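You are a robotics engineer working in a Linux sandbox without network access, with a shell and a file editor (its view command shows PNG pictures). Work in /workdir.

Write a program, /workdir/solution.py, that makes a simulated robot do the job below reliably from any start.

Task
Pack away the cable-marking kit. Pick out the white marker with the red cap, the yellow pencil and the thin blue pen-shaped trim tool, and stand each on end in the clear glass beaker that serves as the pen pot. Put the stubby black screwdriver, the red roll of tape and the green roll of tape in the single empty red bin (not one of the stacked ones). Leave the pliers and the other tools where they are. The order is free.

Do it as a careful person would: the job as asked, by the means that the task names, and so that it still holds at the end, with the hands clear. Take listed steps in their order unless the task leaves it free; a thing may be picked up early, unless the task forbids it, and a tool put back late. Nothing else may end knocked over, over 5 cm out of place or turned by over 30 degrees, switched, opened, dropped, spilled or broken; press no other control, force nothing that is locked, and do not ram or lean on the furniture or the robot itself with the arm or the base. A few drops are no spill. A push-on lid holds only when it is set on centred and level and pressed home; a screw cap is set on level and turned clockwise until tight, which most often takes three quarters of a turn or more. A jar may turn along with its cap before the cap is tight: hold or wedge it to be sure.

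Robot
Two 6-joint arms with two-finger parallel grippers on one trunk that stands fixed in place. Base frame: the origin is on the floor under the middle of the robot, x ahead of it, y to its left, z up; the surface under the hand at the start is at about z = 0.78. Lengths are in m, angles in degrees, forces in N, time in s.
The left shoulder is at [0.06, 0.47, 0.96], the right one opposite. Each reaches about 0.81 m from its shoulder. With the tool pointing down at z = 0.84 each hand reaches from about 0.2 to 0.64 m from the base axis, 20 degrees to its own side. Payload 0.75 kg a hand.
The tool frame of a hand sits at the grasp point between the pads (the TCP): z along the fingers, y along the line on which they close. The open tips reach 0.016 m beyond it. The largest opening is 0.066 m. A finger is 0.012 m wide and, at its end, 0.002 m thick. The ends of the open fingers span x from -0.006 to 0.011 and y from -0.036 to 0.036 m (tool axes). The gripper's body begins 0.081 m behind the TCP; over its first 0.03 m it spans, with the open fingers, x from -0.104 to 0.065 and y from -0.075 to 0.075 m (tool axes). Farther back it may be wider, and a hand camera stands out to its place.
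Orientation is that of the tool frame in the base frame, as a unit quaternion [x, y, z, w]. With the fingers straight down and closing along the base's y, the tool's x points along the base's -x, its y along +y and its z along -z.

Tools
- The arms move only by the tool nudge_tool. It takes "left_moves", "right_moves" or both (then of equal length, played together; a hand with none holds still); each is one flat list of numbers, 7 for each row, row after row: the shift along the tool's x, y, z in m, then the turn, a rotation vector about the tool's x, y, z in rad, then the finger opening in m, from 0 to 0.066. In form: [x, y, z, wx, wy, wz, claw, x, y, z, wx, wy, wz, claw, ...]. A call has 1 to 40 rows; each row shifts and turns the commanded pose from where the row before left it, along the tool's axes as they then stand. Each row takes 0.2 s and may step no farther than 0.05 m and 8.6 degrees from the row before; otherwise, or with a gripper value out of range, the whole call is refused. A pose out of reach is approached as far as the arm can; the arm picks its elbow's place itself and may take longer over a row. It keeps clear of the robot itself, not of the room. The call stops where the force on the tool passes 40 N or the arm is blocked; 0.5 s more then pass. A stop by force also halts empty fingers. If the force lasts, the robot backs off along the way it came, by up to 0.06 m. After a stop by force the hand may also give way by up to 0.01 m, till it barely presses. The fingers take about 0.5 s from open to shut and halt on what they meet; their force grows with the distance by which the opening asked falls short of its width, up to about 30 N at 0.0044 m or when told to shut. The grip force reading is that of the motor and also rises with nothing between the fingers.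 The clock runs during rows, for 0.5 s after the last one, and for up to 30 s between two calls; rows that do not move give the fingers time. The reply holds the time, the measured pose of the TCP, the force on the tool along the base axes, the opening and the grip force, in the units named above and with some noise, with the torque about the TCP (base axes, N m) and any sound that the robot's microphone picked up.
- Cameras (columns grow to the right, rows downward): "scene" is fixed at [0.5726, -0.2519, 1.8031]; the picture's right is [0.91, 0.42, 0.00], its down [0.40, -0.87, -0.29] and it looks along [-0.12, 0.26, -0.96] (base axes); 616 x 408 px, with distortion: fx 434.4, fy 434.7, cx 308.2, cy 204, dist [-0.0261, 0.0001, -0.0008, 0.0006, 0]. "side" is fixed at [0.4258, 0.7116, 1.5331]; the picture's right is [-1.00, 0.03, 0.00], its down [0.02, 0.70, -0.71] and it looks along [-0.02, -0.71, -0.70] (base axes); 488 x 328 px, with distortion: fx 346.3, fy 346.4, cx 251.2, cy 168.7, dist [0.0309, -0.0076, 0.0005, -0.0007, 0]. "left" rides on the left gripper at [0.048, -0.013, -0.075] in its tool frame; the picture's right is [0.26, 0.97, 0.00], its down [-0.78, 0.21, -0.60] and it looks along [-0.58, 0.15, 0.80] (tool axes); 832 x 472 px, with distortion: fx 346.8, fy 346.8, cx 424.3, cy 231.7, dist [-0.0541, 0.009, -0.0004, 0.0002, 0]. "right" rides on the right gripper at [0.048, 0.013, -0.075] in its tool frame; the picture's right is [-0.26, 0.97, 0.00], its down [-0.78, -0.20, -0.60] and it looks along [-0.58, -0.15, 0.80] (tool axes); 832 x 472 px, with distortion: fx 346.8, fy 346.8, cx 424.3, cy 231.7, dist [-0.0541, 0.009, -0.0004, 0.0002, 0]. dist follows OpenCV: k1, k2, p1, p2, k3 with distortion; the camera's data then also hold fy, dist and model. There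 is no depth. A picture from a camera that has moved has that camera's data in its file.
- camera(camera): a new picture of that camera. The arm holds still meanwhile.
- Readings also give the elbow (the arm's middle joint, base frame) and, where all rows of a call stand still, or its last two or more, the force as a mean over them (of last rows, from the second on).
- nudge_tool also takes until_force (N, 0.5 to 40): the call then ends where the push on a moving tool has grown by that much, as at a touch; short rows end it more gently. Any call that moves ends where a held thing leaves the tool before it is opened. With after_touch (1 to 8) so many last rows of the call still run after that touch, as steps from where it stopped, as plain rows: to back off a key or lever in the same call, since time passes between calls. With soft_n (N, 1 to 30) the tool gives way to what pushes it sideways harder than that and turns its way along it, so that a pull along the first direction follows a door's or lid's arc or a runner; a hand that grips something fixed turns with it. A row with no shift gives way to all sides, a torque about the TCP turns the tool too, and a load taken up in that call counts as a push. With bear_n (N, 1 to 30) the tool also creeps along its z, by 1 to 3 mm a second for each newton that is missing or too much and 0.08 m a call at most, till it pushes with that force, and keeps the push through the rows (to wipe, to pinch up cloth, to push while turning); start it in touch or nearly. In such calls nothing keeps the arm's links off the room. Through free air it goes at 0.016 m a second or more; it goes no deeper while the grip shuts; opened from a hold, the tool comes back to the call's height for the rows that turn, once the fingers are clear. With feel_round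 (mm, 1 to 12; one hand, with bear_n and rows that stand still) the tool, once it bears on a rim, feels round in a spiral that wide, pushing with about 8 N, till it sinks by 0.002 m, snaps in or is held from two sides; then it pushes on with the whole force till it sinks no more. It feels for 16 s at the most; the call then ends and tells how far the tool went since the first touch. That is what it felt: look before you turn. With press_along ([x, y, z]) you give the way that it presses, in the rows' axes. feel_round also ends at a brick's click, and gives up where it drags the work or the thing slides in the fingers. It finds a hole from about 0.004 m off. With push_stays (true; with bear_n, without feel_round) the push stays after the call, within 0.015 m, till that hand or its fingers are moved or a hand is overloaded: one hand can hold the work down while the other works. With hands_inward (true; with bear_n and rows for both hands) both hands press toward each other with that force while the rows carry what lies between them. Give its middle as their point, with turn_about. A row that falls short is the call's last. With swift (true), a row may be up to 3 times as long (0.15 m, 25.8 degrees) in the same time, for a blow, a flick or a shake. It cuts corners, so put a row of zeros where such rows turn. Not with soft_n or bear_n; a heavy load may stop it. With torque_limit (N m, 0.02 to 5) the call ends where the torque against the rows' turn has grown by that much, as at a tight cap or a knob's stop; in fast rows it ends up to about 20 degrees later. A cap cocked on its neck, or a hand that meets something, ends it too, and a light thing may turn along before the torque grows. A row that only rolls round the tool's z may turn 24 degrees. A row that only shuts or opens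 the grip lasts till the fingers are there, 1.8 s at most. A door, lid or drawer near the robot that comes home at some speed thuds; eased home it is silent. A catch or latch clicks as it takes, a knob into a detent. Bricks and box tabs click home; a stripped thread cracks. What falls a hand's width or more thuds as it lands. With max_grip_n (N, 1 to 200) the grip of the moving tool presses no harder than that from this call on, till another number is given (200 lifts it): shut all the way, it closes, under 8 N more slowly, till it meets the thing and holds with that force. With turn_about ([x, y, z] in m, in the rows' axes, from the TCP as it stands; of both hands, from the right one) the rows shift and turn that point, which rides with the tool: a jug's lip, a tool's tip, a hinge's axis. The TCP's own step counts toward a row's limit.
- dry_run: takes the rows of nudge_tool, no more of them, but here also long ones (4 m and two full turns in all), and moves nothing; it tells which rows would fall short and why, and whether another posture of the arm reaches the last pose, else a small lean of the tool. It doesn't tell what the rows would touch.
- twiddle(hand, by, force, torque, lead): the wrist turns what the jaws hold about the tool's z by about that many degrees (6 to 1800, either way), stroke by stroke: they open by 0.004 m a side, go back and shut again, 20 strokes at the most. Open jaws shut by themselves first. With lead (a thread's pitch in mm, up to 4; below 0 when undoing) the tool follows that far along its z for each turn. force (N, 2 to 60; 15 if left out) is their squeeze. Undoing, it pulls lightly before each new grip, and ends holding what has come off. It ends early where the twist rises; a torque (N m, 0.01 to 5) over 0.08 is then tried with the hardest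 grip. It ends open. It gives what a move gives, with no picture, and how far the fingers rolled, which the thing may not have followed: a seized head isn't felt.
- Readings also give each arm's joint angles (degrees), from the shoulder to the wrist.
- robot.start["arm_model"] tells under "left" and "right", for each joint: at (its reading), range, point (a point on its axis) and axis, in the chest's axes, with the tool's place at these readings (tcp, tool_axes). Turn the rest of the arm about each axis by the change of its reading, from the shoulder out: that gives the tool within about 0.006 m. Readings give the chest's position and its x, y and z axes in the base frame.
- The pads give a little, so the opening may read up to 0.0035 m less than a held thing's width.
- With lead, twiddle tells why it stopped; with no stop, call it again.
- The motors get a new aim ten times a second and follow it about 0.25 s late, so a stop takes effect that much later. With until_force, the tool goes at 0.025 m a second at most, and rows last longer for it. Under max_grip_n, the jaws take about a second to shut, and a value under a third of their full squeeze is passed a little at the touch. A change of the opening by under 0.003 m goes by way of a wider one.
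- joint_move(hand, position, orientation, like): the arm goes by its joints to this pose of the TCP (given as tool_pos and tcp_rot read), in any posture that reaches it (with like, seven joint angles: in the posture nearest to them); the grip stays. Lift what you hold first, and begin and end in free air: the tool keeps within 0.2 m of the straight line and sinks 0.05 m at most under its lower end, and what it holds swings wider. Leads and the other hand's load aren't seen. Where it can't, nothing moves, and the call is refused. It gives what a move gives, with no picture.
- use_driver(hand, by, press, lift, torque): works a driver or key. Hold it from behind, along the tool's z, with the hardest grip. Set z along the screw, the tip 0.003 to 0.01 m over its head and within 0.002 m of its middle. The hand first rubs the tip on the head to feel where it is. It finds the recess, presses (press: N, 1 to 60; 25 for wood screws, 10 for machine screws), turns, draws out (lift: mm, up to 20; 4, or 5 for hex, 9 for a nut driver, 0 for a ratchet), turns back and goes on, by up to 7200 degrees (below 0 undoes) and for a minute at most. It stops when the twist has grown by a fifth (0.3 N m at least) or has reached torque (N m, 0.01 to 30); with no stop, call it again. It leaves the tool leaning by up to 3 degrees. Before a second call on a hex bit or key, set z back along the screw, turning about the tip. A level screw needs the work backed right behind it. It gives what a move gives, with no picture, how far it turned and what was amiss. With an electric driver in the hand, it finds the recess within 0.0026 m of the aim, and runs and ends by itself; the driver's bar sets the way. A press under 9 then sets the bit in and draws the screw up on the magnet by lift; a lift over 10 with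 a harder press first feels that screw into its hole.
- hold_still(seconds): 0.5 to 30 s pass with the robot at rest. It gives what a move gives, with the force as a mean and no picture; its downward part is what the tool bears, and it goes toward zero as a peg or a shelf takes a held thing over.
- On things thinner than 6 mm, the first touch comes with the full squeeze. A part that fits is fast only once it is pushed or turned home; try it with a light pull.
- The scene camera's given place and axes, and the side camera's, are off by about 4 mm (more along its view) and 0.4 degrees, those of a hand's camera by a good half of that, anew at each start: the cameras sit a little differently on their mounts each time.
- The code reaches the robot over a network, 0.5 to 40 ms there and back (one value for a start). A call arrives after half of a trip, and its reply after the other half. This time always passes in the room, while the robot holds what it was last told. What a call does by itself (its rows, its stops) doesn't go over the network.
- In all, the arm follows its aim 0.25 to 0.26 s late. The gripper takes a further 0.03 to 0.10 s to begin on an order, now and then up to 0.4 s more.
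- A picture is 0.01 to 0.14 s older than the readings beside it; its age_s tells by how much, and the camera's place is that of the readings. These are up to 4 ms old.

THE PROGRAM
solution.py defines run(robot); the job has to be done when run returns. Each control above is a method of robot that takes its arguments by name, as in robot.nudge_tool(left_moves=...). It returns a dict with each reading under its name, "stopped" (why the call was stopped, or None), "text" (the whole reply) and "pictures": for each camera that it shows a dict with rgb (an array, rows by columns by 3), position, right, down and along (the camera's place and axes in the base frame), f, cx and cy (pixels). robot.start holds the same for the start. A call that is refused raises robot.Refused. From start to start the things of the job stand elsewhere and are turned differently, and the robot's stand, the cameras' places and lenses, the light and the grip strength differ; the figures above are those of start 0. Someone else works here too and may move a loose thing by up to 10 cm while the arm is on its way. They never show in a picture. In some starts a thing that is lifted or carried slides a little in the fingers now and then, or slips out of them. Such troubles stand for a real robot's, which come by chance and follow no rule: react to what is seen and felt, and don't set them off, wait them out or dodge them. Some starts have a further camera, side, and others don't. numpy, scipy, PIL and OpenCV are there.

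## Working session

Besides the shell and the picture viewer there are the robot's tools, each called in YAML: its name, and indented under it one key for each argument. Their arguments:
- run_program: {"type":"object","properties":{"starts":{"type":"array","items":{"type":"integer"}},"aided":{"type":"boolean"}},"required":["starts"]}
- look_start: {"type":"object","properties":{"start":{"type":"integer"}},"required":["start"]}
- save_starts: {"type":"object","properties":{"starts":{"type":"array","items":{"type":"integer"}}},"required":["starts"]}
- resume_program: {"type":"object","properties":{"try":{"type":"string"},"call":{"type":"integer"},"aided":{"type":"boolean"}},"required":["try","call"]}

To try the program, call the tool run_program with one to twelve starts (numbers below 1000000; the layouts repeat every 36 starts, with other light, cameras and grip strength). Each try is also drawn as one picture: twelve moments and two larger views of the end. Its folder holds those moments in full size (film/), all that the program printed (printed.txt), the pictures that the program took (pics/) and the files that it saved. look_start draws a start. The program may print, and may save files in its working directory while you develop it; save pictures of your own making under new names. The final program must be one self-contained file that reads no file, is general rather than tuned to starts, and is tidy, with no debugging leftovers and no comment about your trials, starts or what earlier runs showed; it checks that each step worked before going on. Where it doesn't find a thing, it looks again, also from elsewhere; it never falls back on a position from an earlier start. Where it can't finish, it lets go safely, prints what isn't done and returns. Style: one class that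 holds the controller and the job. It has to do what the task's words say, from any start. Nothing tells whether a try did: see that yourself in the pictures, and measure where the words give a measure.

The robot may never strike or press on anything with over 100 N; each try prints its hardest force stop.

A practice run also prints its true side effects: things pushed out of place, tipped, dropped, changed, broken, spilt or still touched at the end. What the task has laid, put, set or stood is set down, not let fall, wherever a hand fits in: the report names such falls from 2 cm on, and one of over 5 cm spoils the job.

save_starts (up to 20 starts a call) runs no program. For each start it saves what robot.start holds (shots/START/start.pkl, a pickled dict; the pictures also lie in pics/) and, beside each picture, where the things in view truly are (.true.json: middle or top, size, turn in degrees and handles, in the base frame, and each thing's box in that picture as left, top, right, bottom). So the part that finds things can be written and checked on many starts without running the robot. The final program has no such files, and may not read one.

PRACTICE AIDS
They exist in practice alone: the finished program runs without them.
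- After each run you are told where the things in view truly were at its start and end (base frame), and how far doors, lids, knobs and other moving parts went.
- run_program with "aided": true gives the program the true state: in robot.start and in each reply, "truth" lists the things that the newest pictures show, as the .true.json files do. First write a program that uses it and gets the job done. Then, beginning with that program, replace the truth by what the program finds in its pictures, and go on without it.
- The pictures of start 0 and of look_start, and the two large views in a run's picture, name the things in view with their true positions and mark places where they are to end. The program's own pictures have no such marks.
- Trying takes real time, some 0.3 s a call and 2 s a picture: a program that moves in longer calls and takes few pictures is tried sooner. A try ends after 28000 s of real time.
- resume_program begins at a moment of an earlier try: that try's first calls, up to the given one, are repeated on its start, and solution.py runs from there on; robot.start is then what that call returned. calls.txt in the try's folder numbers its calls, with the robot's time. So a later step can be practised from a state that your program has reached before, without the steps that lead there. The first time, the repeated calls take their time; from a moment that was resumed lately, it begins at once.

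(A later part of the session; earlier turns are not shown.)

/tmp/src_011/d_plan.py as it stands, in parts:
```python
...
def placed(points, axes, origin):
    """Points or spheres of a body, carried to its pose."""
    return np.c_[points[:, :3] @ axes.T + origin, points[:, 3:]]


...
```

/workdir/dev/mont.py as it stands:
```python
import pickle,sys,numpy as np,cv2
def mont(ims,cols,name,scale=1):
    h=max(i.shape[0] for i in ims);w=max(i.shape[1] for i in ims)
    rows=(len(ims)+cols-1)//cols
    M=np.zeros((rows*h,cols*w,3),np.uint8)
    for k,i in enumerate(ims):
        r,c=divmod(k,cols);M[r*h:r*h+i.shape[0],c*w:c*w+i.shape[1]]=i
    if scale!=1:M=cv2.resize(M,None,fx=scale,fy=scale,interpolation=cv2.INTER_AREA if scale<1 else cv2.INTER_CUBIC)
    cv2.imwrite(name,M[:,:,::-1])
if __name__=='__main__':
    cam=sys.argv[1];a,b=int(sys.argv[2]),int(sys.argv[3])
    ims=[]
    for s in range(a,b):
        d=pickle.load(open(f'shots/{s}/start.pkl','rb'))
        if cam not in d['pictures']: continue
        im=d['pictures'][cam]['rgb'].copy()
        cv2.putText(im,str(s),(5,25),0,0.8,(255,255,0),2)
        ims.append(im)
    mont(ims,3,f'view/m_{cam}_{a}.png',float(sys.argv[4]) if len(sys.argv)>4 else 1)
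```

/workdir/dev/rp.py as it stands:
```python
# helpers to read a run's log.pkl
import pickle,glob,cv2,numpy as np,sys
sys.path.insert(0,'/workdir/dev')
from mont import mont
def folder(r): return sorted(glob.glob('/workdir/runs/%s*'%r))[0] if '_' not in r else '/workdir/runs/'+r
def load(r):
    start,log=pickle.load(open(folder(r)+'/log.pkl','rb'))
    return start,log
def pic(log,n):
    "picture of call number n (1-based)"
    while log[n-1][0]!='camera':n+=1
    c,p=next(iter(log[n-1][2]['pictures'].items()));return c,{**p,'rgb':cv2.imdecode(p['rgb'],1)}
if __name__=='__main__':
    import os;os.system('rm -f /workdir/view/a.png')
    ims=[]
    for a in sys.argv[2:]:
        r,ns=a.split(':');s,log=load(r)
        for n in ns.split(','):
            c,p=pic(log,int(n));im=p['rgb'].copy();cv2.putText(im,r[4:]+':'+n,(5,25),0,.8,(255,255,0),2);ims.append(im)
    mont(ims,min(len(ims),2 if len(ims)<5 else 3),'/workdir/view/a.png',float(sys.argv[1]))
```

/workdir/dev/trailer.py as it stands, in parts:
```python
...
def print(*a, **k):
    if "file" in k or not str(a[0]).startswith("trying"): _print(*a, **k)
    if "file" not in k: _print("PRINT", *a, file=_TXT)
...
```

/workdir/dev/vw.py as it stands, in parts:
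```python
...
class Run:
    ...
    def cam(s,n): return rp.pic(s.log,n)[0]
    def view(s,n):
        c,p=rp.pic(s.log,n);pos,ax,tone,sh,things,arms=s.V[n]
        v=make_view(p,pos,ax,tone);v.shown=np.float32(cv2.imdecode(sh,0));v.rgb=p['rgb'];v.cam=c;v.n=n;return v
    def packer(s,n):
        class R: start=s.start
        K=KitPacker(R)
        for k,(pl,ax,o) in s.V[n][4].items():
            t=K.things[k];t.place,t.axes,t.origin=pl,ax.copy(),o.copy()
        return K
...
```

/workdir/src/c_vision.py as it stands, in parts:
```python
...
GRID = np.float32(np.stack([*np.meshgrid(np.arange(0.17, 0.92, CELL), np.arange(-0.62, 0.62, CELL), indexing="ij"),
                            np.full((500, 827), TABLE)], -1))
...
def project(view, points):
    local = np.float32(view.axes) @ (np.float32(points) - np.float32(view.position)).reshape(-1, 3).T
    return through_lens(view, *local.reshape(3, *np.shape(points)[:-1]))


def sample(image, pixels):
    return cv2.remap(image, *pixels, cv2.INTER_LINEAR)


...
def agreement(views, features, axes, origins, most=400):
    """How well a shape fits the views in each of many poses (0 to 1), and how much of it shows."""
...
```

run_program:
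  starts: [34,35,72,73,74,75,76,77,78,79,80,81]
  aided: true

```text
start 34: the program ran to its end; ended at 950 s after 293 calls; force stops 0; side effects: none; picture: runs/015_start34/film.png
truly, at the start (base frame, m): marker pen middle [0.496, 0.347, 0.789], turned -69.0 degrees; lab beaker middle [0.462, 0.121, 0.827], turned -102.0 degrees; pencil middle [0.31, 0.271, 0.783], turned 173.0 degrees; trim tool middle [0.283, 0.125, 0.783], turned 36.0 degrees; stubby screwdriver middle [0.359, -0.283, 0.796], turned 63.0 degrees; stacking parts bin middle [0.457, -0.071, 0.82], turned 158.0 degrees; insulating tape middle [0.458, -0.306, 0.789], turned -153.0 degrees; insulating tape middle [0.69, 0.24, 0.789], turned -32.0 degrees; nine volt battery middle [0.61, -0.12, 0.804], turned -102.0 degrees
truly, at the end (base frame, m): marker pen middle [0.479, 0.109, 0.851], turned 89.0 degrees; lab beaker middle [0.462, 0.121, 0.827], turned -102.0 degrees; pencil middle [0.46, 0.113, 0.837], turned -132.0 degrees; trim tool middle [0.46, 0.104, 0.841], turned -142.0 degrees; stubby screwdriver middle [0.466, -0.071, 0.838], turned 69.0 degrees; stacking parts bin middle [0.457, -0.071, 0.82], turned 158.0 degrees; insulating tape middle [0.453, -0.096, 0.811], turned -171.0 degrees; insulating tape middle [0.448, -0.095, 0.792], turned 166.0 degrees; black test probe middle [0.43, -0.644, 0.79], turned -87.0 degrees; red test probe middle [0.43, -0.672, 0.79], turned -87.0 degrees; glass fuse middle [0.58, -0.45, 0.783], turned -20.0 degrees
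truly, parts that move: spray button slides from 0 (shut) to 6 (open) mm: -0 at the start, -0 to -0 on the way, -0 at the end

start 35: the program ran to its end; ended at 422 s after 161 calls; force stops 0; side effects: none; picture: runs/015_start35/film.png
truly, at the start (base frame, m): marker pen middle [0.384, 0.366, 0.789], turned 35.0 degrees; lab beaker middle [0.517, 0.102, 0.827], turned 53.0 degrees; pencil middle [0.348, 0.213, 0.783], turned -136.0 degrees; trim tool middle [0.333, 0.063, 0.783], turned -76.0 degrees; stubby screwdriver middle [0.484, -0.175, 0.796], turned -159.0 degrees; stacking parts bin middle [0.323, -0.139, 0.82], turned 88.0 degrees; insulating tape middle [0.483, -0.311, 0.789], turned 164.0 degrees; insulating tape middle [0.546, 0.251, 0.789], turned -107.0 degrees; pliers middle [0.673, 0.128, 0.788], turned 18.0 degrees; notebook middle [0.67, 0.41, 0.786], turned -77.0 degrees; nine volt battery middle [0.61, -0.12, 0.804], turned -102.0 degrees
truly, at the end (base frame, m): marker pen middle [0.531, 0.103, 0.851], turned 131.0 degrees; lab beaker middle [0.52, 0.103, 0.827], turned 50.0 degrees; pencil middle [0.54, 0.11, 0.84], turned -122.0 degrees; trim tool middle [0.53, 0.092, 0.841], turned 7.0 degrees; stubby screwdriver middle [0.34, -0.145, 0.819], turned -177.0 degrees; stacking parts bin middle [0.323, -0.139, 0.82], turned 88.0 degrees; insulating tape middle [0.298, -0.138, 0.792], turned -114.0 degrees; insulating tape middle [0.368, -0.142, 0.792], turned -158.0 degrees; black test probe middle [0.43, -0.644, 0.79], turned -87.0 degrees; red test probe middle [0.43, -0.672, 0.79], turned -87.0 degrees; glass fuse middle [0.58, -0.45, 0.783], turned -20.0 degrees
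truly, parts that move: spray button slides from 0 (shut) to 6 (open) mm: -0 at the start, -0 to -0 on the way, -0 at the end

start 72: the program ran to its end; ended at 444 s after 157 calls; force stops 0; side effects: none; picture: runs/015_start72/film.png
truly, at the start (base frame, m): marker pen middle [0.511, 0.299, 0.789], turned 94.0 degrees; lab beaker middle [0.47, 0.14, 0.827], turned -11.0 degrees; pencil middle [0.464, 0.281, 0.783], turned 2.0 degrees; trim tool middle [0.387, 0.096, 0.783], turned 180.0 degrees; stubby screwdriver middle [0.451, -0.178, 0.796], turned -61.0 degrees; stacking parts bin middle [0.48, -0.05, 0.82], turned -90.0 degrees; insulating tape middle [0.522, -0.28, 0.789], turned 172.0 degrees; insulating tape middle [0.617, 0.241, 0.789], turned 46.0 degrees
truly, at the end (base frame, m): marker pen middle [0.476, 0.123, 0.851], turned 168.0 degrees; lab beaker middle [0.47, 0.14, 0.827], turned -11.0 degrees; pencil middle [0.487, 0.139, 0.841], turned -129.0 degrees; trim tool middle [0.478, 0.135, 0.838], turned -123.0 degrees; stubby screwdriver middle [0.471, -0.051, 0.819], turned 24.0 degrees; stacking parts bin middle [0.48, -0.05, 0.82], turned -90.0 degrees; insulating tape middle [0.514, -0.047, 0.792], turned -111.0 degrees; insulating tape middle [0.445, -0.063, 0.792], turned -68.0 degrees; black test probe middle [0.48, -0.644, 0.79], turned -87.0 degrees; red test probe middle [0.48, -0.672, 0.79], turned -87.0 degrees

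start 73: the program ran to its end; ended at 793 s after 278 calls; force stops 0; side effects: none; picture: runs/015_start73/film.png
truly, at the start (base frame, m): marker pen middle [0.315, 0.15, 0.789], turned -177.0 degrees; lab beaker middle [0.461, 0.009, 0.827], turned -19.0 degrees; pencil middle [0.422, 0.183, 0.783], turned 20.0 degrees; trim tool middle [0.346, 0.016, 0.783], turned 52.0 degrees; stubby screwdriver middle [0.306, -0.417, 0.796], turned 119.0 degrees; stacking parts bin middle [0.336, -0.109, 0.82], turned -86.0 degrees; insulating tape middle [0.488, -0.329, 0.789], turned 132.0 degrees; insulating tape middle [0.648, 0.131, 0.789], turned 104.0 degrees; nine volt battery middle [0.61, -0.22, 0.804], turned -102.0 degrees; power resistor middle [0.59, -0.35, 0.785], turned -75.0 degrees; cross screwdriver middle [0.68, -0.09, 0.795], turned -28.0 degrees
truly, at the end (base frame, m): marker pen middle [0.448, 0.008, 0.851], turned 81.0 degrees; lab beaker middle [0.461, 0.009, 0.827], turned -19.0 degrees; pencil middle [0.473, 0.0, 0.84], turned -109.0 degrees; trim tool middle [0.459, -0.003, 0.839], turned 154.0 degrees; stubby screwdriver middle [0.322, -0.116, 0.83], turned -3.0 degrees; stacking parts bin middle [0.336, -0.109, 0.82], turned -86.0 degrees; insulating tape middle [0.291, -0.114, 0.811], turned -169.0 degrees; insulating tape middle [0.29, -0.117, 0.792], turned -7.0 degrees; black test probe middle [0.43, -0.744, 0.79], turned -87.0 degrees; blackened fuse middle [0.57, -0.45, 0.783], turned 10.0 degrees
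truly, parts that move: spray button slides from 0 (shut) to 6 (open) mm: -0 at the start, -0 to -0 on the way, -0 at the end
not done: the green tape is not in the bin

start 74: the program ran to its end; ended at 385 s after 146 calls; force stops 0; side effects: none; picture: runs/015_start74/film.png
truly, at the start (base frame, m): marker pen middle [0.433, 0.288, 0.789], turned 59.0 degrees; lab beaker middle [0.564, 0.047, 0.827], turned -4.0 degrees; pencil middle [0.421, 0.11, 0.783], turned 165.0 degrees; trim tool middle [0.382, 0.014, 0.783], turned 88.0 degrees; stubby screwdriver middle [0.451, -0.363, 0.796], turned -176.0 degrees; stacking parts bin middle [0.401, -0.1, 0.82], turned 80.0 degrees; insulating tape middle [0.523, -0.285, 0.789], turned -19.0 degrees; insulating tape middle [0.554, 0.143, 0.789], turned 55.0 degrees
truly, at the end (base frame, m): marker pen middle [0.559, 0.048, 0.852], turned 129.0 degrees; lab beaker middle [0.564, 0.047, 0.827], turned -4.0 degrees; pencil middle [0.577, 0.049, 0.837], turned -143.0 degrees; trim tool middle [0.565, 0.038, 0.837], turned 171.0 degrees; stubby screwdriver middle [0.419, -0.105, 0.818], turned 173.0 degrees; stacking parts bin middle [0.401, -0.1, 0.82], turned 80.0 degrees; insulating tape middle [0.45, -0.108, 0.792], turned 66.0 degrees; insulating tape middle [0.363, -0.1, 0.792], turned -40.0 degrees; black test probe middle [0.48, -0.694, 0.79], turned -87.0 degrees
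truly, parts that move: spray button slides from 0 (shut) to 6 (open) mm: -0 at the start, -0 to -0 on the way, -0 at the end

start 75: the program ran to its end; ended at 541 s after 184 calls; force stops 0; side effects: none; picture: runs/015_start75/film.png
truly, at the start (base frame, m): marker pen middle [0.419, 0.324, 0.789], turned -142.0 degrees; lab beaker middle [0.541, 0.112, 0.827], turned -75.0 degrees; pencil middle [0.323, 0.177, 0.783], turned -65.0 degrees; trim tool middle [0.381, 0.094, 0.783], turned 93.0 degrees; stubby screwdriver middle [0.325, -0.217, 0.796], turned -80.0 degrees; stacking parts bin middle [0.467, -0.05, 0.82], turned -122.0 degrees; insulating tape middle [0.54, -0.318, 0.789], turned -117.0 degrees; insulating tape middle [0.564, 0.223, 0.789], turned 132.0 degrees
truly, at the end (base frame, m): marker pen middle [0.555, 0.099, 0.851], turned 103.0 degrees; lab beaker middle [0.54, 0.111, 0.827], turned -74.0 degrees; pencil middle [0.53, 0.109, 0.837], turned -89.0 degrees; trim tool middle [0.538, 0.101, 0.838], turned -96.0 degrees; stubby screwdriver middle [0.467, -0.037, 0.811], turned -13.0 degrees; stacking parts bin middle [0.467, -0.05, 0.82], turned -122.0 degrees; insulating tape middle [0.503, -0.063, 0.792], turned -71.0 degrees; insulating tape middle [0.434, -0.032, 0.792], turned 13.0 degrees; black test probe middle [0.48, -0.644, 0.79], turned -87.0 degrees; red test probe middle [0.48, -0.672, 0.79], turned -87.0 degrees
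truly, parts that move: spray button slides from 0 (shut) to 6 (open) mm: -0 at the start, -0 to -0 on the way, -0 at the end

start 76: the program ran to its end; ended at 464 s after 178 calls; force stops 0; side effects: none; picture: runs/015_start76/film.png
truly, at the start (base frame, m): marker pen middle [0.447, 0.239, 0.789], turned 164.0 degrees; lab beaker middle [0.597, 0.02, 0.827], turned 106.0 degrees; pencil middle [0.561, 0.219, 0.783], turned 2.0 degrees; trim tool middle [0.468, 0.067, 0.783], turned -45.0 degrees; stubby screwdriver middle [0.423, -0.333, 0.796], turned -15.0 degrees; stacking parts bin middle [0.401, -0.151, 0.82], turned -5.0 degrees; insulating tape middle [0.566, -0.312, 0.789], turned -153.0 degrees; insulating tape middle [0.653, 0.188, 0.789], turned 61.0 degrees
truly, at the end (base frame, m): marker pen middle [0.586, 0.018, 0.851], turned 0.0 degrees; lab beaker middle [0.597, 0.02, 0.827], turned 106.0 degrees; pencil middle [0.61, 0.036, 0.844], turned -156.0 degrees; trim tool middle [0.615, 0.015, 0.843], turned 70.0 degrees; stubby screwdriver middle [0.401, -0.175, 0.819], turned 82.0 degrees; stacking parts bin middle [0.401, -0.151, 0.82], turned -5.0 degrees; insulating tape middle [0.397, -0.203, 0.792], turned -162.0 degrees; insulating tape middle [0.409, -0.115, 0.792], turned 141.0 degrees
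truly, parts that move: spray button slides from 0 (shut) to 6 (open) mm: -0 at the start, -0 to -0 on the way, -0 at the end

start 77: the program ran to its end; ended at 541 s after 184 calls; force stops 0; side effects: none; picture: runs/015_start77/film.png
truly, at the start (base frame, m): marker pen middle [0.432, 0.215, 0.789], turned 127.0 degrees; lab beaker middle [0.403, 0.083, 0.827], turned 131.0 degrees; pencil middle [0.285, 0.174, 0.783], turned 95.0 degrees; trim tool middle [0.294, -0.097, 0.783], turned 16.0 degrees; stubby screwdriver middle [0.346, -0.337, 0.796], turned 73.0 degrees; stacking parts bin middle [0.445, -0.125, 0.82], turned -163.0 degrees; insulating tape middle [0.456, -0.424, 0.789], turned 0.0 degrees; insulating tape middle [0.557, 0.15, 0.789], turned 53.0 degrees; nine volt battery middle [0.61, -0.22, 0.804], turned -102.0 degrees
truly, at the end (base frame, m): marker pen middle [0.417, 0.083, 0.849], turned 122.0 degrees; lab beaker middle [0.403, 0.083, 0.827], turned 131.0 degrees; pencil middle [0.385, 0.079, 0.842], turned -44.0 degrees; trim tool middle [0.402, 0.075, 0.837], turned 167.0 degrees; stubby screwdriver middle [0.442, -0.12, 0.819], turned 106.0 degrees; stacking parts bin middle [0.445, -0.125, 0.82], turned -163.0 degrees; insulating tape middle [0.449, -0.146, 0.792], turned 21.0 degrees; insulating tape middle [0.431, -0.078, 0.792], turned 7.0 degrees; blackened fuse middle [0.57, -0.45, 0.783], turned 10.0 degrees; black test probe middle [0.43, -0.744, 0.79], turned -87.0 degrees

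start 78: the program ran to its end; ended at 442 s after 161 calls; force stops 0; side effects: none; picture: runs/015_start78/film.png
truly, at the start (base frame, m): marker pen middle [0.414, 0.228, 0.789], turned 13.0 degrees; lab beaker middle [0.562, -0.004, 0.827], turned 77.0 degrees; pencil middle [0.353, 0.108, 0.783], turned 135.0 degrees; trim tool middle [0.473, 0.05, 0.783], turned 6.0 degrees; stubby screwdriver middle [0.366, -0.278, 0.796], turned -146.0 degrees; stacking parts bin middle [0.453, -0.128, 0.82], turned 98.0 degrees; insulating tape middle [0.541, -0.309, 0.789], turned 157.0 degrees; insulating tape middle [0.576, 0.154, 0.789], turned -161.0 degrees
truly, at the end (base frame, m): marker pen middle [0.576, 0.004, 0.851], turned 149.0 degrees; lab beaker middle [0.562, -0.004, 0.827], turned 77.0 degrees; pencil middle [0.583, -0.004, 0.842], turned -169.0 degrees; trim tool middle [0.568, -0.012, 0.839], turned -100.0 degrees; stubby screwdriver middle [0.477, -0.128, 0.819], turned -171.0 degrees; stacking parts bin middle [0.453, -0.128, 0.82], turned 98.0 degrees; insulating tape middle [0.428, -0.127, 0.792], turned -110.0 degrees; insulating tape middle [0.502, -0.125, 0.792], turned 155.0 degrees
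truly, parts that move: spray button slides from 0 (shut) to 6 (open) mm: -0 at the start, -0 to -0 on the way, -0 at the end

start 79: the program ran to its end; ended at 429 s after 157 calls; force stops 0; side effects: none; picture: runs/015_start79/film.png
truly, at the start (base frame, m): marker pen middle [0.407, 0.216, 0.789], turned 8.0 degrees; lab beaker middle [0.565, 0.014, 0.827], turned -92.0 degrees; pencil middle [0.35, 0.11, 0.783], turned -139.0 degrees; trim tool middle [0.434, 0.117, 0.783], turned 22.0 degrees; stubby screwdriver middle [0.444, -0.277, 0.796], turned 87.0 degrees; stacking parts bin middle [0.399, -0.101, 0.82], turned -92.0 degrees; insulating tape middle [0.525, -0.299, 0.789], turned -113.0 degrees; insulating tape middle [0.572, 0.179, 0.789], turned 104.0 degrees; nine volt battery middle [0.66, -0.17, 0.804], turned -102.0 degrees; power resistor middle [0.64, -0.3, 0.785], turned -75.0 degrees
truly, at the end (base frame, m): marker pen middle [0.582, 0.01, 0.851], turned 130.0 degrees; lab beaker middle [0.565, 0.014, 0.827], turned -92.0 degrees; pencil middle [0.568, -0.003, 0.84], turned -135.0 degrees; trim tool middle [0.571, 0.003, 0.839], turned 43.0 degrees; stubby screwdriver middle [0.383, -0.102, 0.819], turned 0.0 degrees; stacking parts bin middle [0.399, -0.101, 0.82], turned -92.0 degrees; insulating tape middle [0.427, -0.102, 0.792], turned -133.0 degrees; insulating tape middle [0.358, -0.104, 0.792], turned 45.0 degrees; black test probe middle [0.48, -0.694, 0.79], turned -87.0 degrees; red test probe middle [0.48, -0.721, 0.79], turned -87.0 degrees
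truly, parts that move: spray button slides from 0 (shut) to 6 (open) mm: -0 at the start, -0 to -0 on the way, -0 at the end

start 80: the program ran to its end; ended at 494 s after 162 calls; force stops 0; side effects: none; picture: runs/015_start80/film.png
truly, at the start (base frame, m): marker pen middle [0.587, 0.233, 0.789], turned 91.0 degrees; lab beaker middle [0.496, 0.14, 0.827], turned 80.0 degrees; pencil middle [0.426, 0.327, 0.783], turned -161.0 degrees; trim tool middle [0.472, 0.001, 0.783], turned -137.0 degrees; stubby screwdriver middle [0.441, -0.193, 0.796], turned -62.0 degrees; stacking parts bin middle [0.59, -0.043, 0.82], turned 3.0 degrees; insulating tape middle [0.592, -0.28, 0.789], turned 123.0 degrees; insulating tape middle [0.72, 0.253, 0.789], turned 179.0 degrees
truly, at the end (base frame, m): marker pen middle [0.512, 0.143, 0.851], turned 57.0 degrees; lab beaker middle [0.496, 0.14, 0.827], turned 80.0 degrees; pencil middle [0.507, 0.154, 0.842], turned 112.0 degrees; trim tool middle [0.499, 0.154, 0.84], turned 160.0 degrees; stubby screwdriver middle [0.619, -0.061, 0.849], turned 10.0 degrees; stacking parts bin middle [0.59, -0.043, 0.82], turned 3.0 degrees; insulating tape middle [0.596, -0.065, 0.811], turned 112.0 degrees; insulating tape middle [0.595, -0.072, 0.792], turned 100.0 degrees; black test probe middle [0.53, -0.644, 0.79], turned -87.0 degrees
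truly, parts that move: spray button slides from 0 (shut) to 6 (open) mm: -0 at the start, -0 to -0 on the way, -0 at the end

start 81: the program ran to its end; ended at 378 s after 147 calls; force stops 0; side effects: none; picture: runs/015_start81/film.png
truly, at the start (base frame, m): marker pen middle [0.413, 0.313, 0.789], turned -84.0 degrees; lab beaker middle [0.439, 0.096, 0.827], turned 67.0 degrees; pencil middle [0.356, 0.192, 0.783], turned 114.0 degrees; trim tool middle [0.323, 0.085, 0.783], turned 123.0 degrees; stubby screwdriver middle [0.386, -0.276, 0.796], turned 65.0 degrees; stacking parts bin middle [0.44, -0.05, 0.82], turned 83.0 degrees; insulating tape middle [0.514, -0.233, 0.789], turned 88.0 degrees; insulating tape middle [0.685, 0.236, 0.789], turned -3.0 degrees; nine volt battery middle [0.61, -0.12, 0.804], turned -102.0 degrees; pliers middle [0.673, 0.128, 0.788], turned 18.0 degrees; power resistor middle [0.59, -0.25, 0.785], turned -75.0 degrees
truly, at the end (base frame, m): marker pen middle [0.439, 0.082, 0.85], turned 125.0 degrees; lab beaker middle [0.439, 0.096, 0.827], turned 67.0 degrees; pencil middle [0.455, 0.092, 0.841], turned -135.0 degrees; trim tool middle [0.449, 0.085, 0.841], turned -141.0 degrees; stubby screwdriver middle [0.438, -0.044, 0.838], turned 14.0 degrees; stacking parts bin middle [0.44, -0.05, 0.82], turned 83.0 degrees; insulating tape middle [0.412, -0.051, 0.811], turned 110.0 degrees; insulating tape middle [0.415, -0.052, 0.792], turned -13.0 degrees; black test probe middle [0.43, -0.644, 0.79], turned -87.0 degrees; red test probe middle [0.43, -0.672, 0.79], turned -87.0 degrees
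truly, parts that move: spray button slides from 0 (shut) to 6 (open) mm: -0 at the start, -0 to -0 on the way, -0 at the end
```

```bash
cd /workdir && for s in 34 73 75 77 80; do echo "== $s"; grep -E "PRINT|STOP|SEARCH|SOUND|PICK|LAY_|home (gr|red|scr)|release bin" runs/015_start$s/log.txt | cut -c1-130; done; ls runs/015_start80 runs/015_start80/film
```

```text
== 34
SEARCH t=40 n=14 trim tool
SEARCH t=87 n=26 screwdriver
   home screwdriver bin 2 0.22 sh 1.00 [485.6 -88.3 828.6] yaw -21 err [151 186  33] tilt 0 0.9s
PICK t=111 n=32 green tape left > table
PRINT trying again: the green tape is not where it was
SEARCH t=163 n=43 trim tool
PICK t=210 n=55 green tape left > table
LAY_ASIDE t=254 n=62 left
SEARCH t=275 n=70 trim tool
SEARCH t=323 n=82 green tape
   home green tape bin 2 0.20 sh 1.00 [496.1 -20.6 823.2] yaw 0 err [182 -23  34] tilt 0 0.2s
PICK t=378 n=94 green tape right > bin
  release bin 0.9 [ 0.001  0.026 -0.752  0.009 -0.006  0.002] 1.0s
  release bin 0.9 [-0.     0.026 -0.752  0.009 -0.006  0.002] 1.1s
   home green tape bin 2 0.71 sh 1.00 [453.4 -95.1 795.5] yaw 0 err [3 1 3] tilt 0 0.2s
SEARCH t=433 n=114 trim tool
PICK t=479 n=126 red tape right > bin
  release bin 1.7 [-0.002  0.025 -0.131  0.     0.     0.006] 2.0s
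  release bin 1.7 [-0.002  0.025 -0.131  0.     0.     0.006] 2.9s
   home red tape bin 2 0.85 sh 1.00 [455.6 -95.1 807.8] yaw 0 err [ 4  1 -3] tilt 0 0.1s
SEARCH t=532 n=146 trim tool
PICK t=580 n=158 screwdriver right > bin
  release bin 2.8 [-0.005  0.025  1.225  0.301 -0.096  0.002] 0.8s
  release bin 2.8 [-0.005  0.025  1.225  0.301 -0.096  0.002] 0.7s
   home screwdriver bin 2 0.84 sh 1.00 [460.9 -90.5 802.5] yaw -110 err [-14 -44 -35] tilt 5 0.8s
SEARCH t=622 n=178 trim tool
PICK t=671 n=190 trim tool left > beaker
   STOP 198 stopped in row 1 (left hand): the held thing left the tool; the commanded pose is now the measured one
PRINT trying again: stopped in row 1 (left hand): the held thing left the tool; the commanded pose is now the measured one
SEARCH t=700 n=205 trim tool
PICK t=747 n=217 trim tool left > beaker
PICK t=811 n=243 pencil left > beaker
PICK t=870 n=268 marker left > beaker
== 73
PICK t=34 n=14 green tape left > bin
  release bin 2.5 [ 0.008 -0.052 -1.922 -0.034  0.199  0.002] 2.0s
  release bin 2.4 [ 0.008 -0.052 -1.922 -0.034  0.199  0.002] 2.8s
   home green tape bin 2 0.57 sh 0.95 [ 287.  -126.2  797.4] yaw 0 err [-3 -9  5] tilt 0 0.2s
SEARCH t=96 n=34 green tape
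   home green tape bin 2 0.56 sh 0.99 [ 289.9 -126.1  795.5] yaw 0 err [ 0 -9  3] tilt 0 0.2s
PICK t=189 n=63 red tape right > bin
PRINT trying again: the red tape is not where it was
SEARCH t=212 n=74 green tape
   home green tape bin 2 0.57 sh 0.99 [ 289.5 -126.6  795.5] yaw 0 err [  0 -10   3] tilt 0 0.2s
PICK t=305 n=103 red tape right > bin
  release bin 0.1 [-1.000e-03 -4.900e-02  1.039e+00  9.000e-03 -6.000e-03  2.000e-03] 0.9s
  release bin 0.1 [-1.000e-03 -4.900e-02  1.039e+00  9.000e-03 -6.000e-03  2.000e-03] 1.0s
   home red tape bin 2 0.94 sh 1.00 [ 291.9 -122.2  811.1] yaw 0 err [ 1 -8  0] tilt 0 0.1s
SEARCH t=345 n=124 green tape
   home green tape bin 2 0.20 sh 1.00 [ 281.3 -124.6  805.8] yaw 0 err [-10 -11  -5] tilt 0 0.2s
PICK t=437 n=153 screwdriver right > bin
  release bin 4.3 [ 0.    -0.047  0.097  0.     0.     0.005] 2.5s
   STOP 161 stopped in row 17 (right hand): the held thing left the tool; the commanded pose is now the measured one
PRINT trying again: stopped in row 17 (right hand): the held thing left the tool; the commanded pose is now the measured one
PICK t=484 n=168 screwdriver right > bin
   STOP 175 stopped in row 7 (right hand): the held thing left the tool; the commanded pose is now the measured one
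PRINT trying again: stopped in row 7 (right hand): the held thing left the tool; the commanded pose is now the measured one
PICK t=522 n=182 screwdriver right > bin
  release bin 3.7 [-1.000e-03 -4.600e-02  6.225e+00  1.090e-01 -1.310e-01  2.000e-03] 1.0s
  release bin 3.7 [-1.000e-03 -4.600e-02  6.225e+00  1.090e-01 -1.310e-01  2.000e-03] 1.0s
   home screwdriver bin 2 0.90 sh 1.00 [ 286.  -121.1  827.9] yaw -3 err [-10  -6  -2] tilt 157 0.9s
PICK t=585 n=204 trim tool left > beaker
PICK t=657 n=229 pencil left > beaker
PICK t=723 n=254 marker left > beaker
PRINT not done: the green tape is not in the bin
== 75
PICK t=36 n=14 green tape left > bin
PRINT trying again: the green tape is not where it was
PICK t=71 n=25 green tape left > bin
  release bin 2.6 [ 4.000e-03 -4.000e-02 -2.107e+00  3.870e-01  9.400e-02  2.000e-03] 2.4s
  release bin 2.6 [ 3.000e-03 -4.000e-02 -2.107e+00  3.870e-01  9.400e-02  2.000e-03] 2.1s
   home green tape bin 2 0.84 sh 1.00 [440.6 -31.7 795.5] yaw 0 err [6 0 3] tilt 0 0.2s
PICK t=125 n=45 red tape right > bin
  release bin 1.2 [-0.006  0.036  0.835  0.253 -0.081  0.002] 2.7s
  release bin 1.3 [-0.006  0.036  0.835  0.278 -0.081  0.002] 2.7s
   home red tape bin 2 0.91 sh 1.00 [509.8 -62.4 795.5] yaw 0 err [7 1 3] tilt 0 0.2s
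PICK t=181 n=65 screwdriver right > table
LAY_ASIDE t=220 n=72 right
   STOP 73 stopped in row 11 (right hand): the held thing left the tool; the commanded pose is now the measured one
PRINT trying again: stopped in row 11 (right hand): the held thing left the tool; the commanded pose is now the measured one
PICK t=235 n=80 screwdriver right > bin
  release bin 1.2 [ 0.003 -0.038 -0.157  0.33  -0.172  0.002] 1.4s
  release bin 1.2 [ 0.003 -0.038 -0.157  0.33  -0.172  0.002] 1.4s
   home screwdriver bin 2 0.82 sh 1.00 [462.7 -36.  814.5] yaw 129 err [-21  21   3] tilt 164 0.8s
PICK t=286 n=100 trim tool left > beaker
PICK t=355 n=124 pencil left > beaker
PRINT trying again: the pencil is not where it was
PICK t=386 n=135 pencil left > beaker
PICK t=466 n=160 marker left > beaker
== 77
PICK t=33 n=14 green tape left > table
PRINT trying again: the green tape is not where it was
PICK t=84 n=25 green tape left > table
LAY_ASIDE t=128 n=32 left
PICK t=146 n=40 green tape right > bin
  release bin 0.1 [ 0.001 -0.049 -0.207  0.009 -0.006  0.002] 0.8s
  release bin 0.1 [ 0.001 -0.049 -0.207  0.009 -0.006  0.002] 1.0s
   home green tape bin 2 0.91 sh 1.00 [442.2 -79.3 795.5] yaw 0 err [11 -1  3] tilt 0 0.2s
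PICK t=195 n=60 red tape right > bin
  release bin 0.1 [ 0.001  0.024  0.416  0.009 -0.006  0.002] 2.0s
  release bin 0.1 [ 0.002  0.024  0.416  0.009 -0.006  0.002] 1.8s
   home red tape bin 2 0.87 sh 1.00 [ 459.5 -148.   795.5] yaw 0 err [11 -2  3] tilt 0 0.2s
PICK t=237 n=80 screwdriver right > bin
  release bin 4.7 [0.    0.023 1.885 0.    0.    0.01 ] 2.8s
  release bin 4.7 [0.    0.023 1.885 0.    0.    0.01 ] 3.0s
   home screwdriver bin 2 0.91 sh 1.00 [ 459.5 -148.4  815.5] yaw 106 err [10 -3 -3] tilt 7 0.8s
PICK t=300 n=100 trim tool left > beaker
PICK t=366 n=124 pencil left > beaker
PRINT trying again: the pencil is not where it was
PICK t=398 n=135 pencil left > beaker
PICK t=468 n=160 marker left > beaker
== 80
PICK t=34 n=14 green tape left > table
LAY_ASIDE t=77 n=21 left
PICK t=97 n=30 green tape right > bin
  release bin 6.8 [ 0.007 -0.032 -0.88   0.469  0.344  0.002] 2.2s
  release bin 6.7 [ 0.007 -0.031 -0.882  0.46   0.35   0.002] 2.8s
   home green tape bin 2 0.77 sh 1.00 [593.8 -73.2 795.5] yaw 0 err [-2 -1  3] tilt 0 0.1s
PICK t=158 n=50 red tape right > bin
  release bin 5.2 [ 0.008 -0.032 -0.153  0.353  0.264  0.005] 2.9s
  release bin 5.2 [ 0.008 -0.032 -0.153  0.353  0.264  0.005] 3.3s
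   home red tape bin 2 0.91 sh 1.00 [598.5 -70.  812.1] yaw 0 err [-2 -1  1] tilt 0 0.2s
PICK t=229 n=70 screwdriver right > bin
  release bin 5.7 [ 0.004 -0.018  0.398  0.548  0.049  0.008] 2.3s
  release bin 5.6 [ 0.002 -0.021  0.315  0.546  0.013  0.006] 2.2s
   home screwdriver bin 2 0.87 sh 1.00 [599.3 -69.9 804. ] yaw 179 err [-46  -9 -45] tilt 71 0.8s
PICK t=288 n=90 trim tool left > beaker
PICK t=351 n=114 pencil left > beaker
PICK t=418 n=138 marker left > beaker
runs/015_start80:
calls.txt
film
film.png
log.pkl
log.txt
pics
printed.txt
solution.py
views.pkl

runs/015_start80/film:
00_0s.png
01_22s.png
02_75s.png
03_131s.png
04_158s.png
05_208s.png
06_254s.png
07_288s.png
08_322s.png
09_395s.png
10_460s.png
11_494s.png
```

```bash
cd /workdir && grep -E "table (trim|screw|green)" runs/015_start34/log.txt | head -24 | cut -c1-130; grep -n "CONFIRM" runs/015_start73/log.txt runs/015_start80/log.txt runs/015_start34/log.txt| cut -c1-80 | grep -E "green|screw"; python3 dev/rp.py 1.0 015_start34:3 015_start73:30,32 015_start80:86,88
```

```text
   table trim tool table 1 0.55 0.50 sh 1.00 [ 700.3 -360.1  783. ] yaw -0 err [ 417 -485    0] tilt 0 0.5s
   table trim tool table 5 0.55 0.85 sh 0.97 [284.5 123.9 783. ] yaw 126 err [ 2 -1  0] tilt 0 2.9s
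   table green tape table 1 0.55 0.72 sh 1.00 [693.  242.5 789.5] yaw 0 err [3 3 0] tilt 0 0.1s
   table screwdriver table 1 0.55 0.67 sh 1.00 [ 350.2 -308.4  796.5] yaw 61 err [ 4 -3  0] tilt 0 0.7s
   table screwdriver table 5 0.55 0.69 sh 1.00 [ 348.5 -311.   796.5] yaw 60 err [ 2 -5  0] tilt 0 4.2s
   table trim tool table 1 0.012 0.44 sh 0.65 [273.4 138.7 783. ] yaw 127 err [-10  14   0] tilt 0 0.2s
   table trim tool table 1 0.13 0.37 sh 0.72 [278.6 131.3 783. ] yaw 126 err [-4  6  0] tilt 0 0.3s
   table trim tool table 1 0.55 0.50 sh 1.00 [ 700.6 -360.1  783. ] yaw -0 err [ 418 -485    0] tilt 0 0.5s
   table green tape table 1 0.012 0.72 sh 1.00 [693.  242.5 789.5] yaw 0 err [3 3 0] tilt 0 0.1s
   table screwdriver table 1 0.55 0.68 sh 1.00 [ 351.  -308.3  796.5] yaw 61 err [ 4 -2  0] tilt 0 0.7s
   table trim tool table 1 0.55 0.50 sh 1.00 [ 700.6 -360.1  783. ] yaw -0 err [ 418 -485    0] tilt 0 0.3s
   table trim tool table 2 0.012 0.50 sh 1.00 [ 651.  -411.5  783. ] yaw 83 err [ 368 -537    0] tilt 0 0.7s
   table trim tool table 2 0.55 0.76 sh 1.00 [285.4 122.8 783. ] yaw 126 err [ 2 -2  0] tilt 0 0.7s
   table trim tool table 2 0.012 0.76 sh 1.00 [285.4 122.8 783. ] yaw 126 err [ 2 -2  0] tilt 0 0.6s
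   table screwdriver table 1 0.55 0.68 sh 1.00 [ 351.  -308.3  796.5] yaw 61 err [ 4 -2  0] tilt 0 0.6s
   table screwdriver table 2 0.012 0.77 sh 1.00 [ 350.3 -308.4  796.5] yaw 60 err [ 4 -3  0] tilt 0 0.5s
   table green tape table 1 0.012 True 0.98 sh 0.40 [691.5 243.  789.5] yaw 0 err [2 3 0] tilt 0 0.1s
   table green tape table 1 0.012 True 0.52 sh 0.96 [678.5 235.3 789.5] yaw 0 err [ 59 -20   0] tilt 0 0.0s
   table trim tool table 1 0.012 0.46 sh 0.72 [278.6 131.5 783. ] yaw 126 err [-4  7  0] tilt 0 0.1s
   table trim tool table 1 0.13 0.39 sh 0.73 [279.1 130.5 783. ] yaw 127 err [-4  6  0] tilt 0 0.2s
   table trim tool table 1 0.55 0.50 sh 1.00 [ 700.6 -360.1  783. ] yaw -0 err [ 418 -485    0] tilt 0 0.3s
   table green tape table 1 0.012 0.20 sh 1.00 [681.  232.5 789.5] yaw 0 err [ 80 -26   0] tilt 0 0.0s
   table green tape table 1 0.13 0.66 sh 1.00 [603.2 261.8 789.5] yaw 0 err [2 3 0] tilt 0 0.0s
   table screwdriver table 1 0.012 0.68 sh 1.00 [ 350.5 -308.3  796.5] yaw 61 err [ 4 -3  0] tilt 0 0.1s
runs/015_start73/log.txt:48:CONFIRM t=87 n=29 green tape
runs/015_start73/log.txt:276:CONFIRM t=573 n=198 screwdriver
runs/015_start80/log.txt:78:CONFIRM t=149 n=45 green tape
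runs/015_start80/log.txt:156:CONFIRM t=280 n=85 screwdriver
runs/015_start34/log.txt:177:CONFIRM t=425 n=109 green tape
runs/015_start34/log.txt:285:CONFIRM t=614 n=173 screwdriver
```

View /workdir/view/a.png

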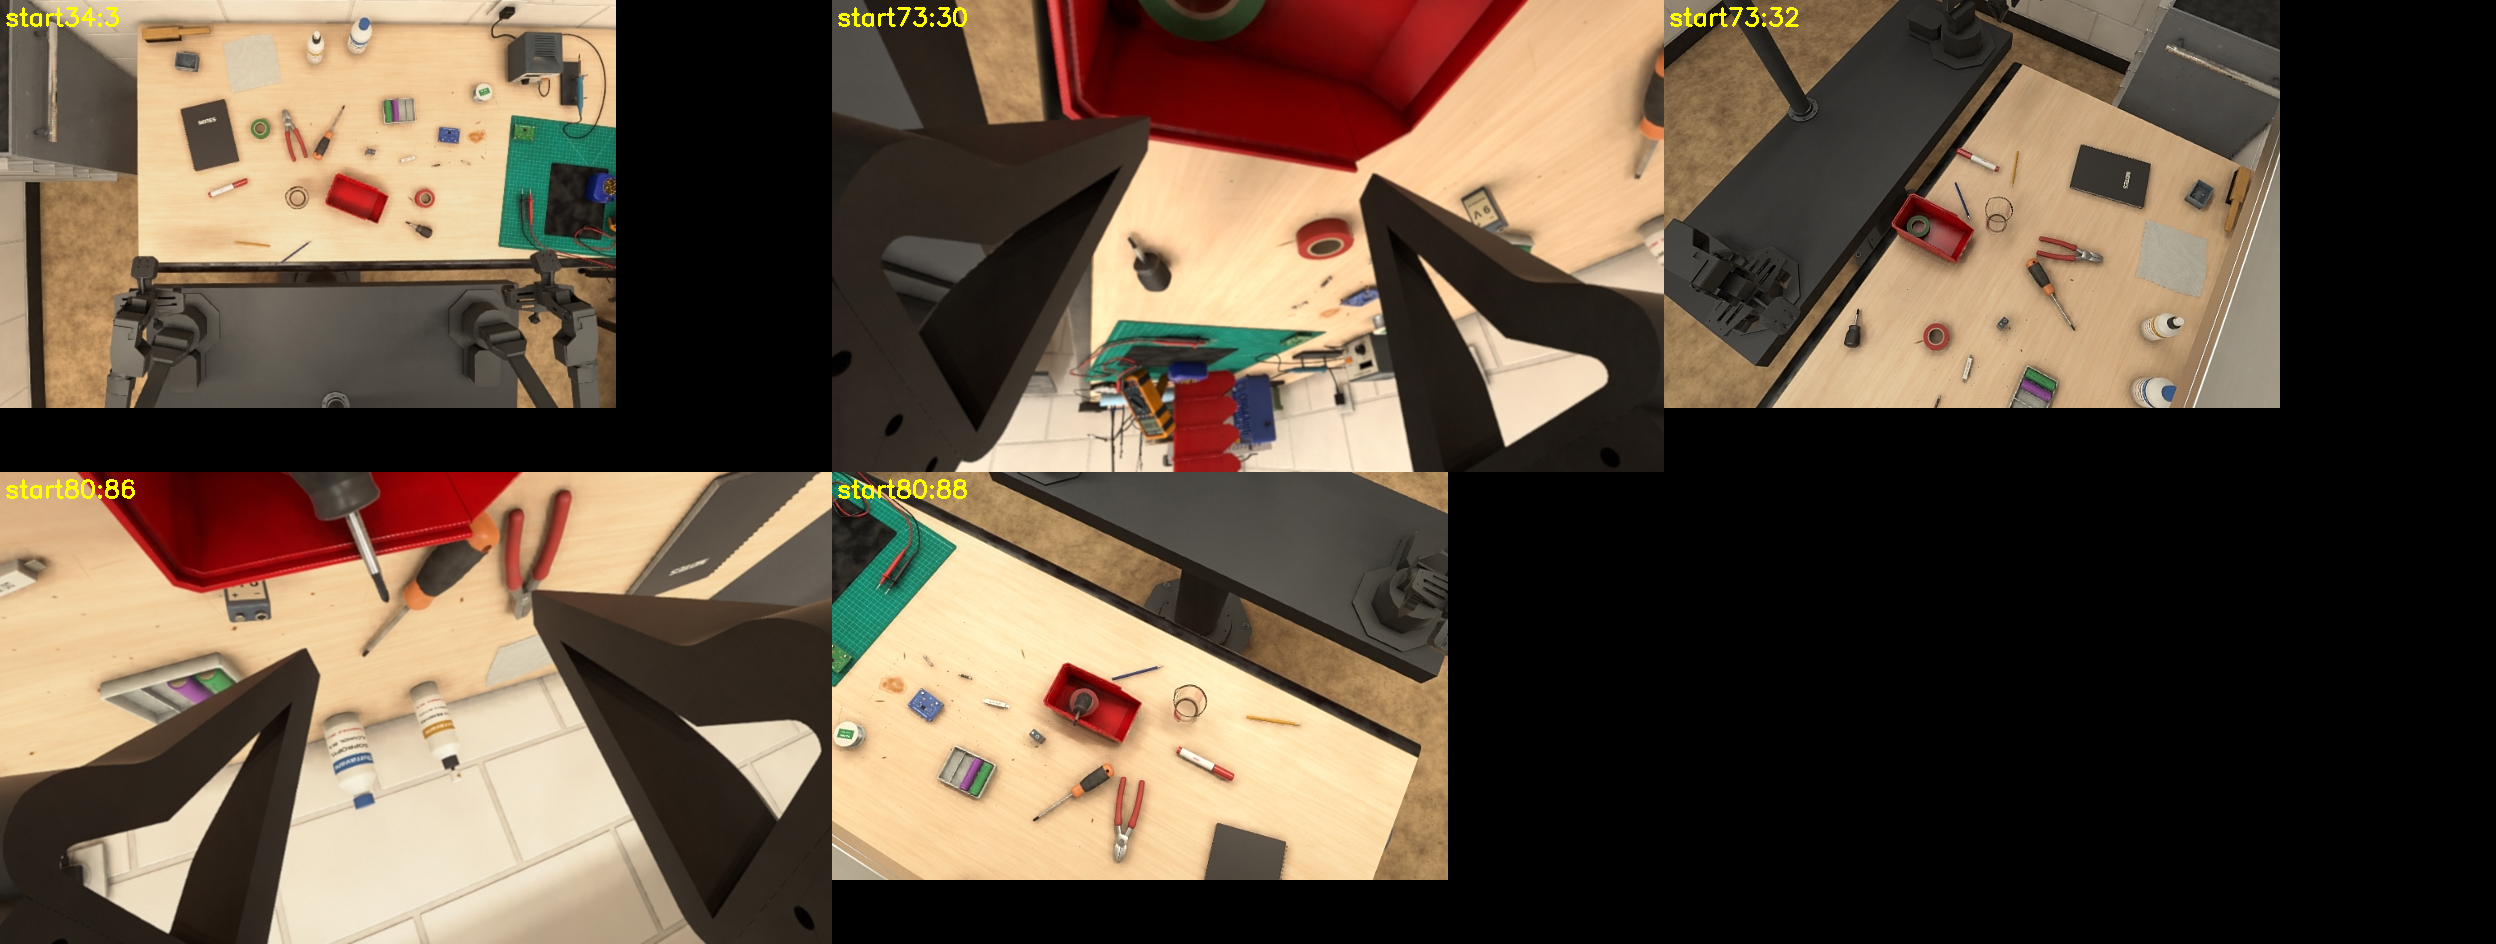

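```bash
export OMP_NUM_THREADS=1; cd /workdir/dev; cat > t12.py <<'E'
from vw import *
from mont import mont
ims=[]
def show(v,t,col,half=30,org=None):
    u,w=[int(x[0]) for x in project(v,t.origin[None])];sl=np.s_[max(w-half,0):w+half,max(u-half,0):u+half]
    up=lambda a:cv2.resize(a,(300,300),interpolation=cv2.INTER_NEAREST)
    ims.extend([up(v.rgb[sl]),up(np.uint8(np.dstack([v.maps[col]*255,v.maps[col]*255,(1-v.shown)*150+v.maps[col]*100]))[sl])])
    print(t.name,[ '%s%.2f'%(f.colour[:2],agreement([v],[f],t.axes[None],t.origin[None])[0][0]**2) for f in t.shape.features])
R=Run('015_start34');v=R.view(3);K=R.packer(33)
b=sample(np.float32(v.rgb),project(v,GRID[60:430:4,100:700:4])).reshape(-1,3);b=b[(b[:,0]>b[:,2]+25)&(b[:,1]>150)]
for lo in range(150,230,10):
    m=(b[:,2]>=lo)&(b[:,2]<lo+10)
    if m.sum()>5:print(lo,m.sum(),np.median(b[m],0))
for n,c in (('trim tool','blue'),('green tape','green'),('screwdriver','dark')):show(v,K.things[n],c)
R=Run('015_start73');K=R.packer(32);t=K.things['green tape'];t.origin=np.array([.289,-.1262,.7955]);t.axes=np.eye(3)
ns=[n for n in sorted(R.V) if 30<n<40];print([(n,R.cam(n)) for n in ns])
for n in (32,ns[2]):
    v=R.view(n);show(v,t,'green',30 if v.cam=='scene' else 70)
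    P=placed(t.shape.features[0].points[:,:3],t.axes,t.origin);P=P[P[:,2]>.804];c=sample(np.float32(v.rgb),project(v,P[None]))[0];L=np.log(c+8)
    print(np.percentile(np.c_[L[:,0]-L[:,1],L[:,1]-L[:,2],L[:,1]]-v.wood_tone,[10,50,90],axis=0)*100,v.wood_tone*100)
mont(ims,6,'/workdir/view/a.png',1.0)
E
python3 t12.py
```

```text
Traceback (most recent call last):
  File "/workdir/dev/t12.py", line 9, in <module>
    R=Run('015_start34');v=R.view(3);K=R.packer(33)
                                       ~~~~~~~~^^^^
  File "/workdir/dev/vw.py", line 14, in packer
    for k,(pl,ax,o) in s.V[n][4].items():
                       ~~~^^^
KeyError: 33
```

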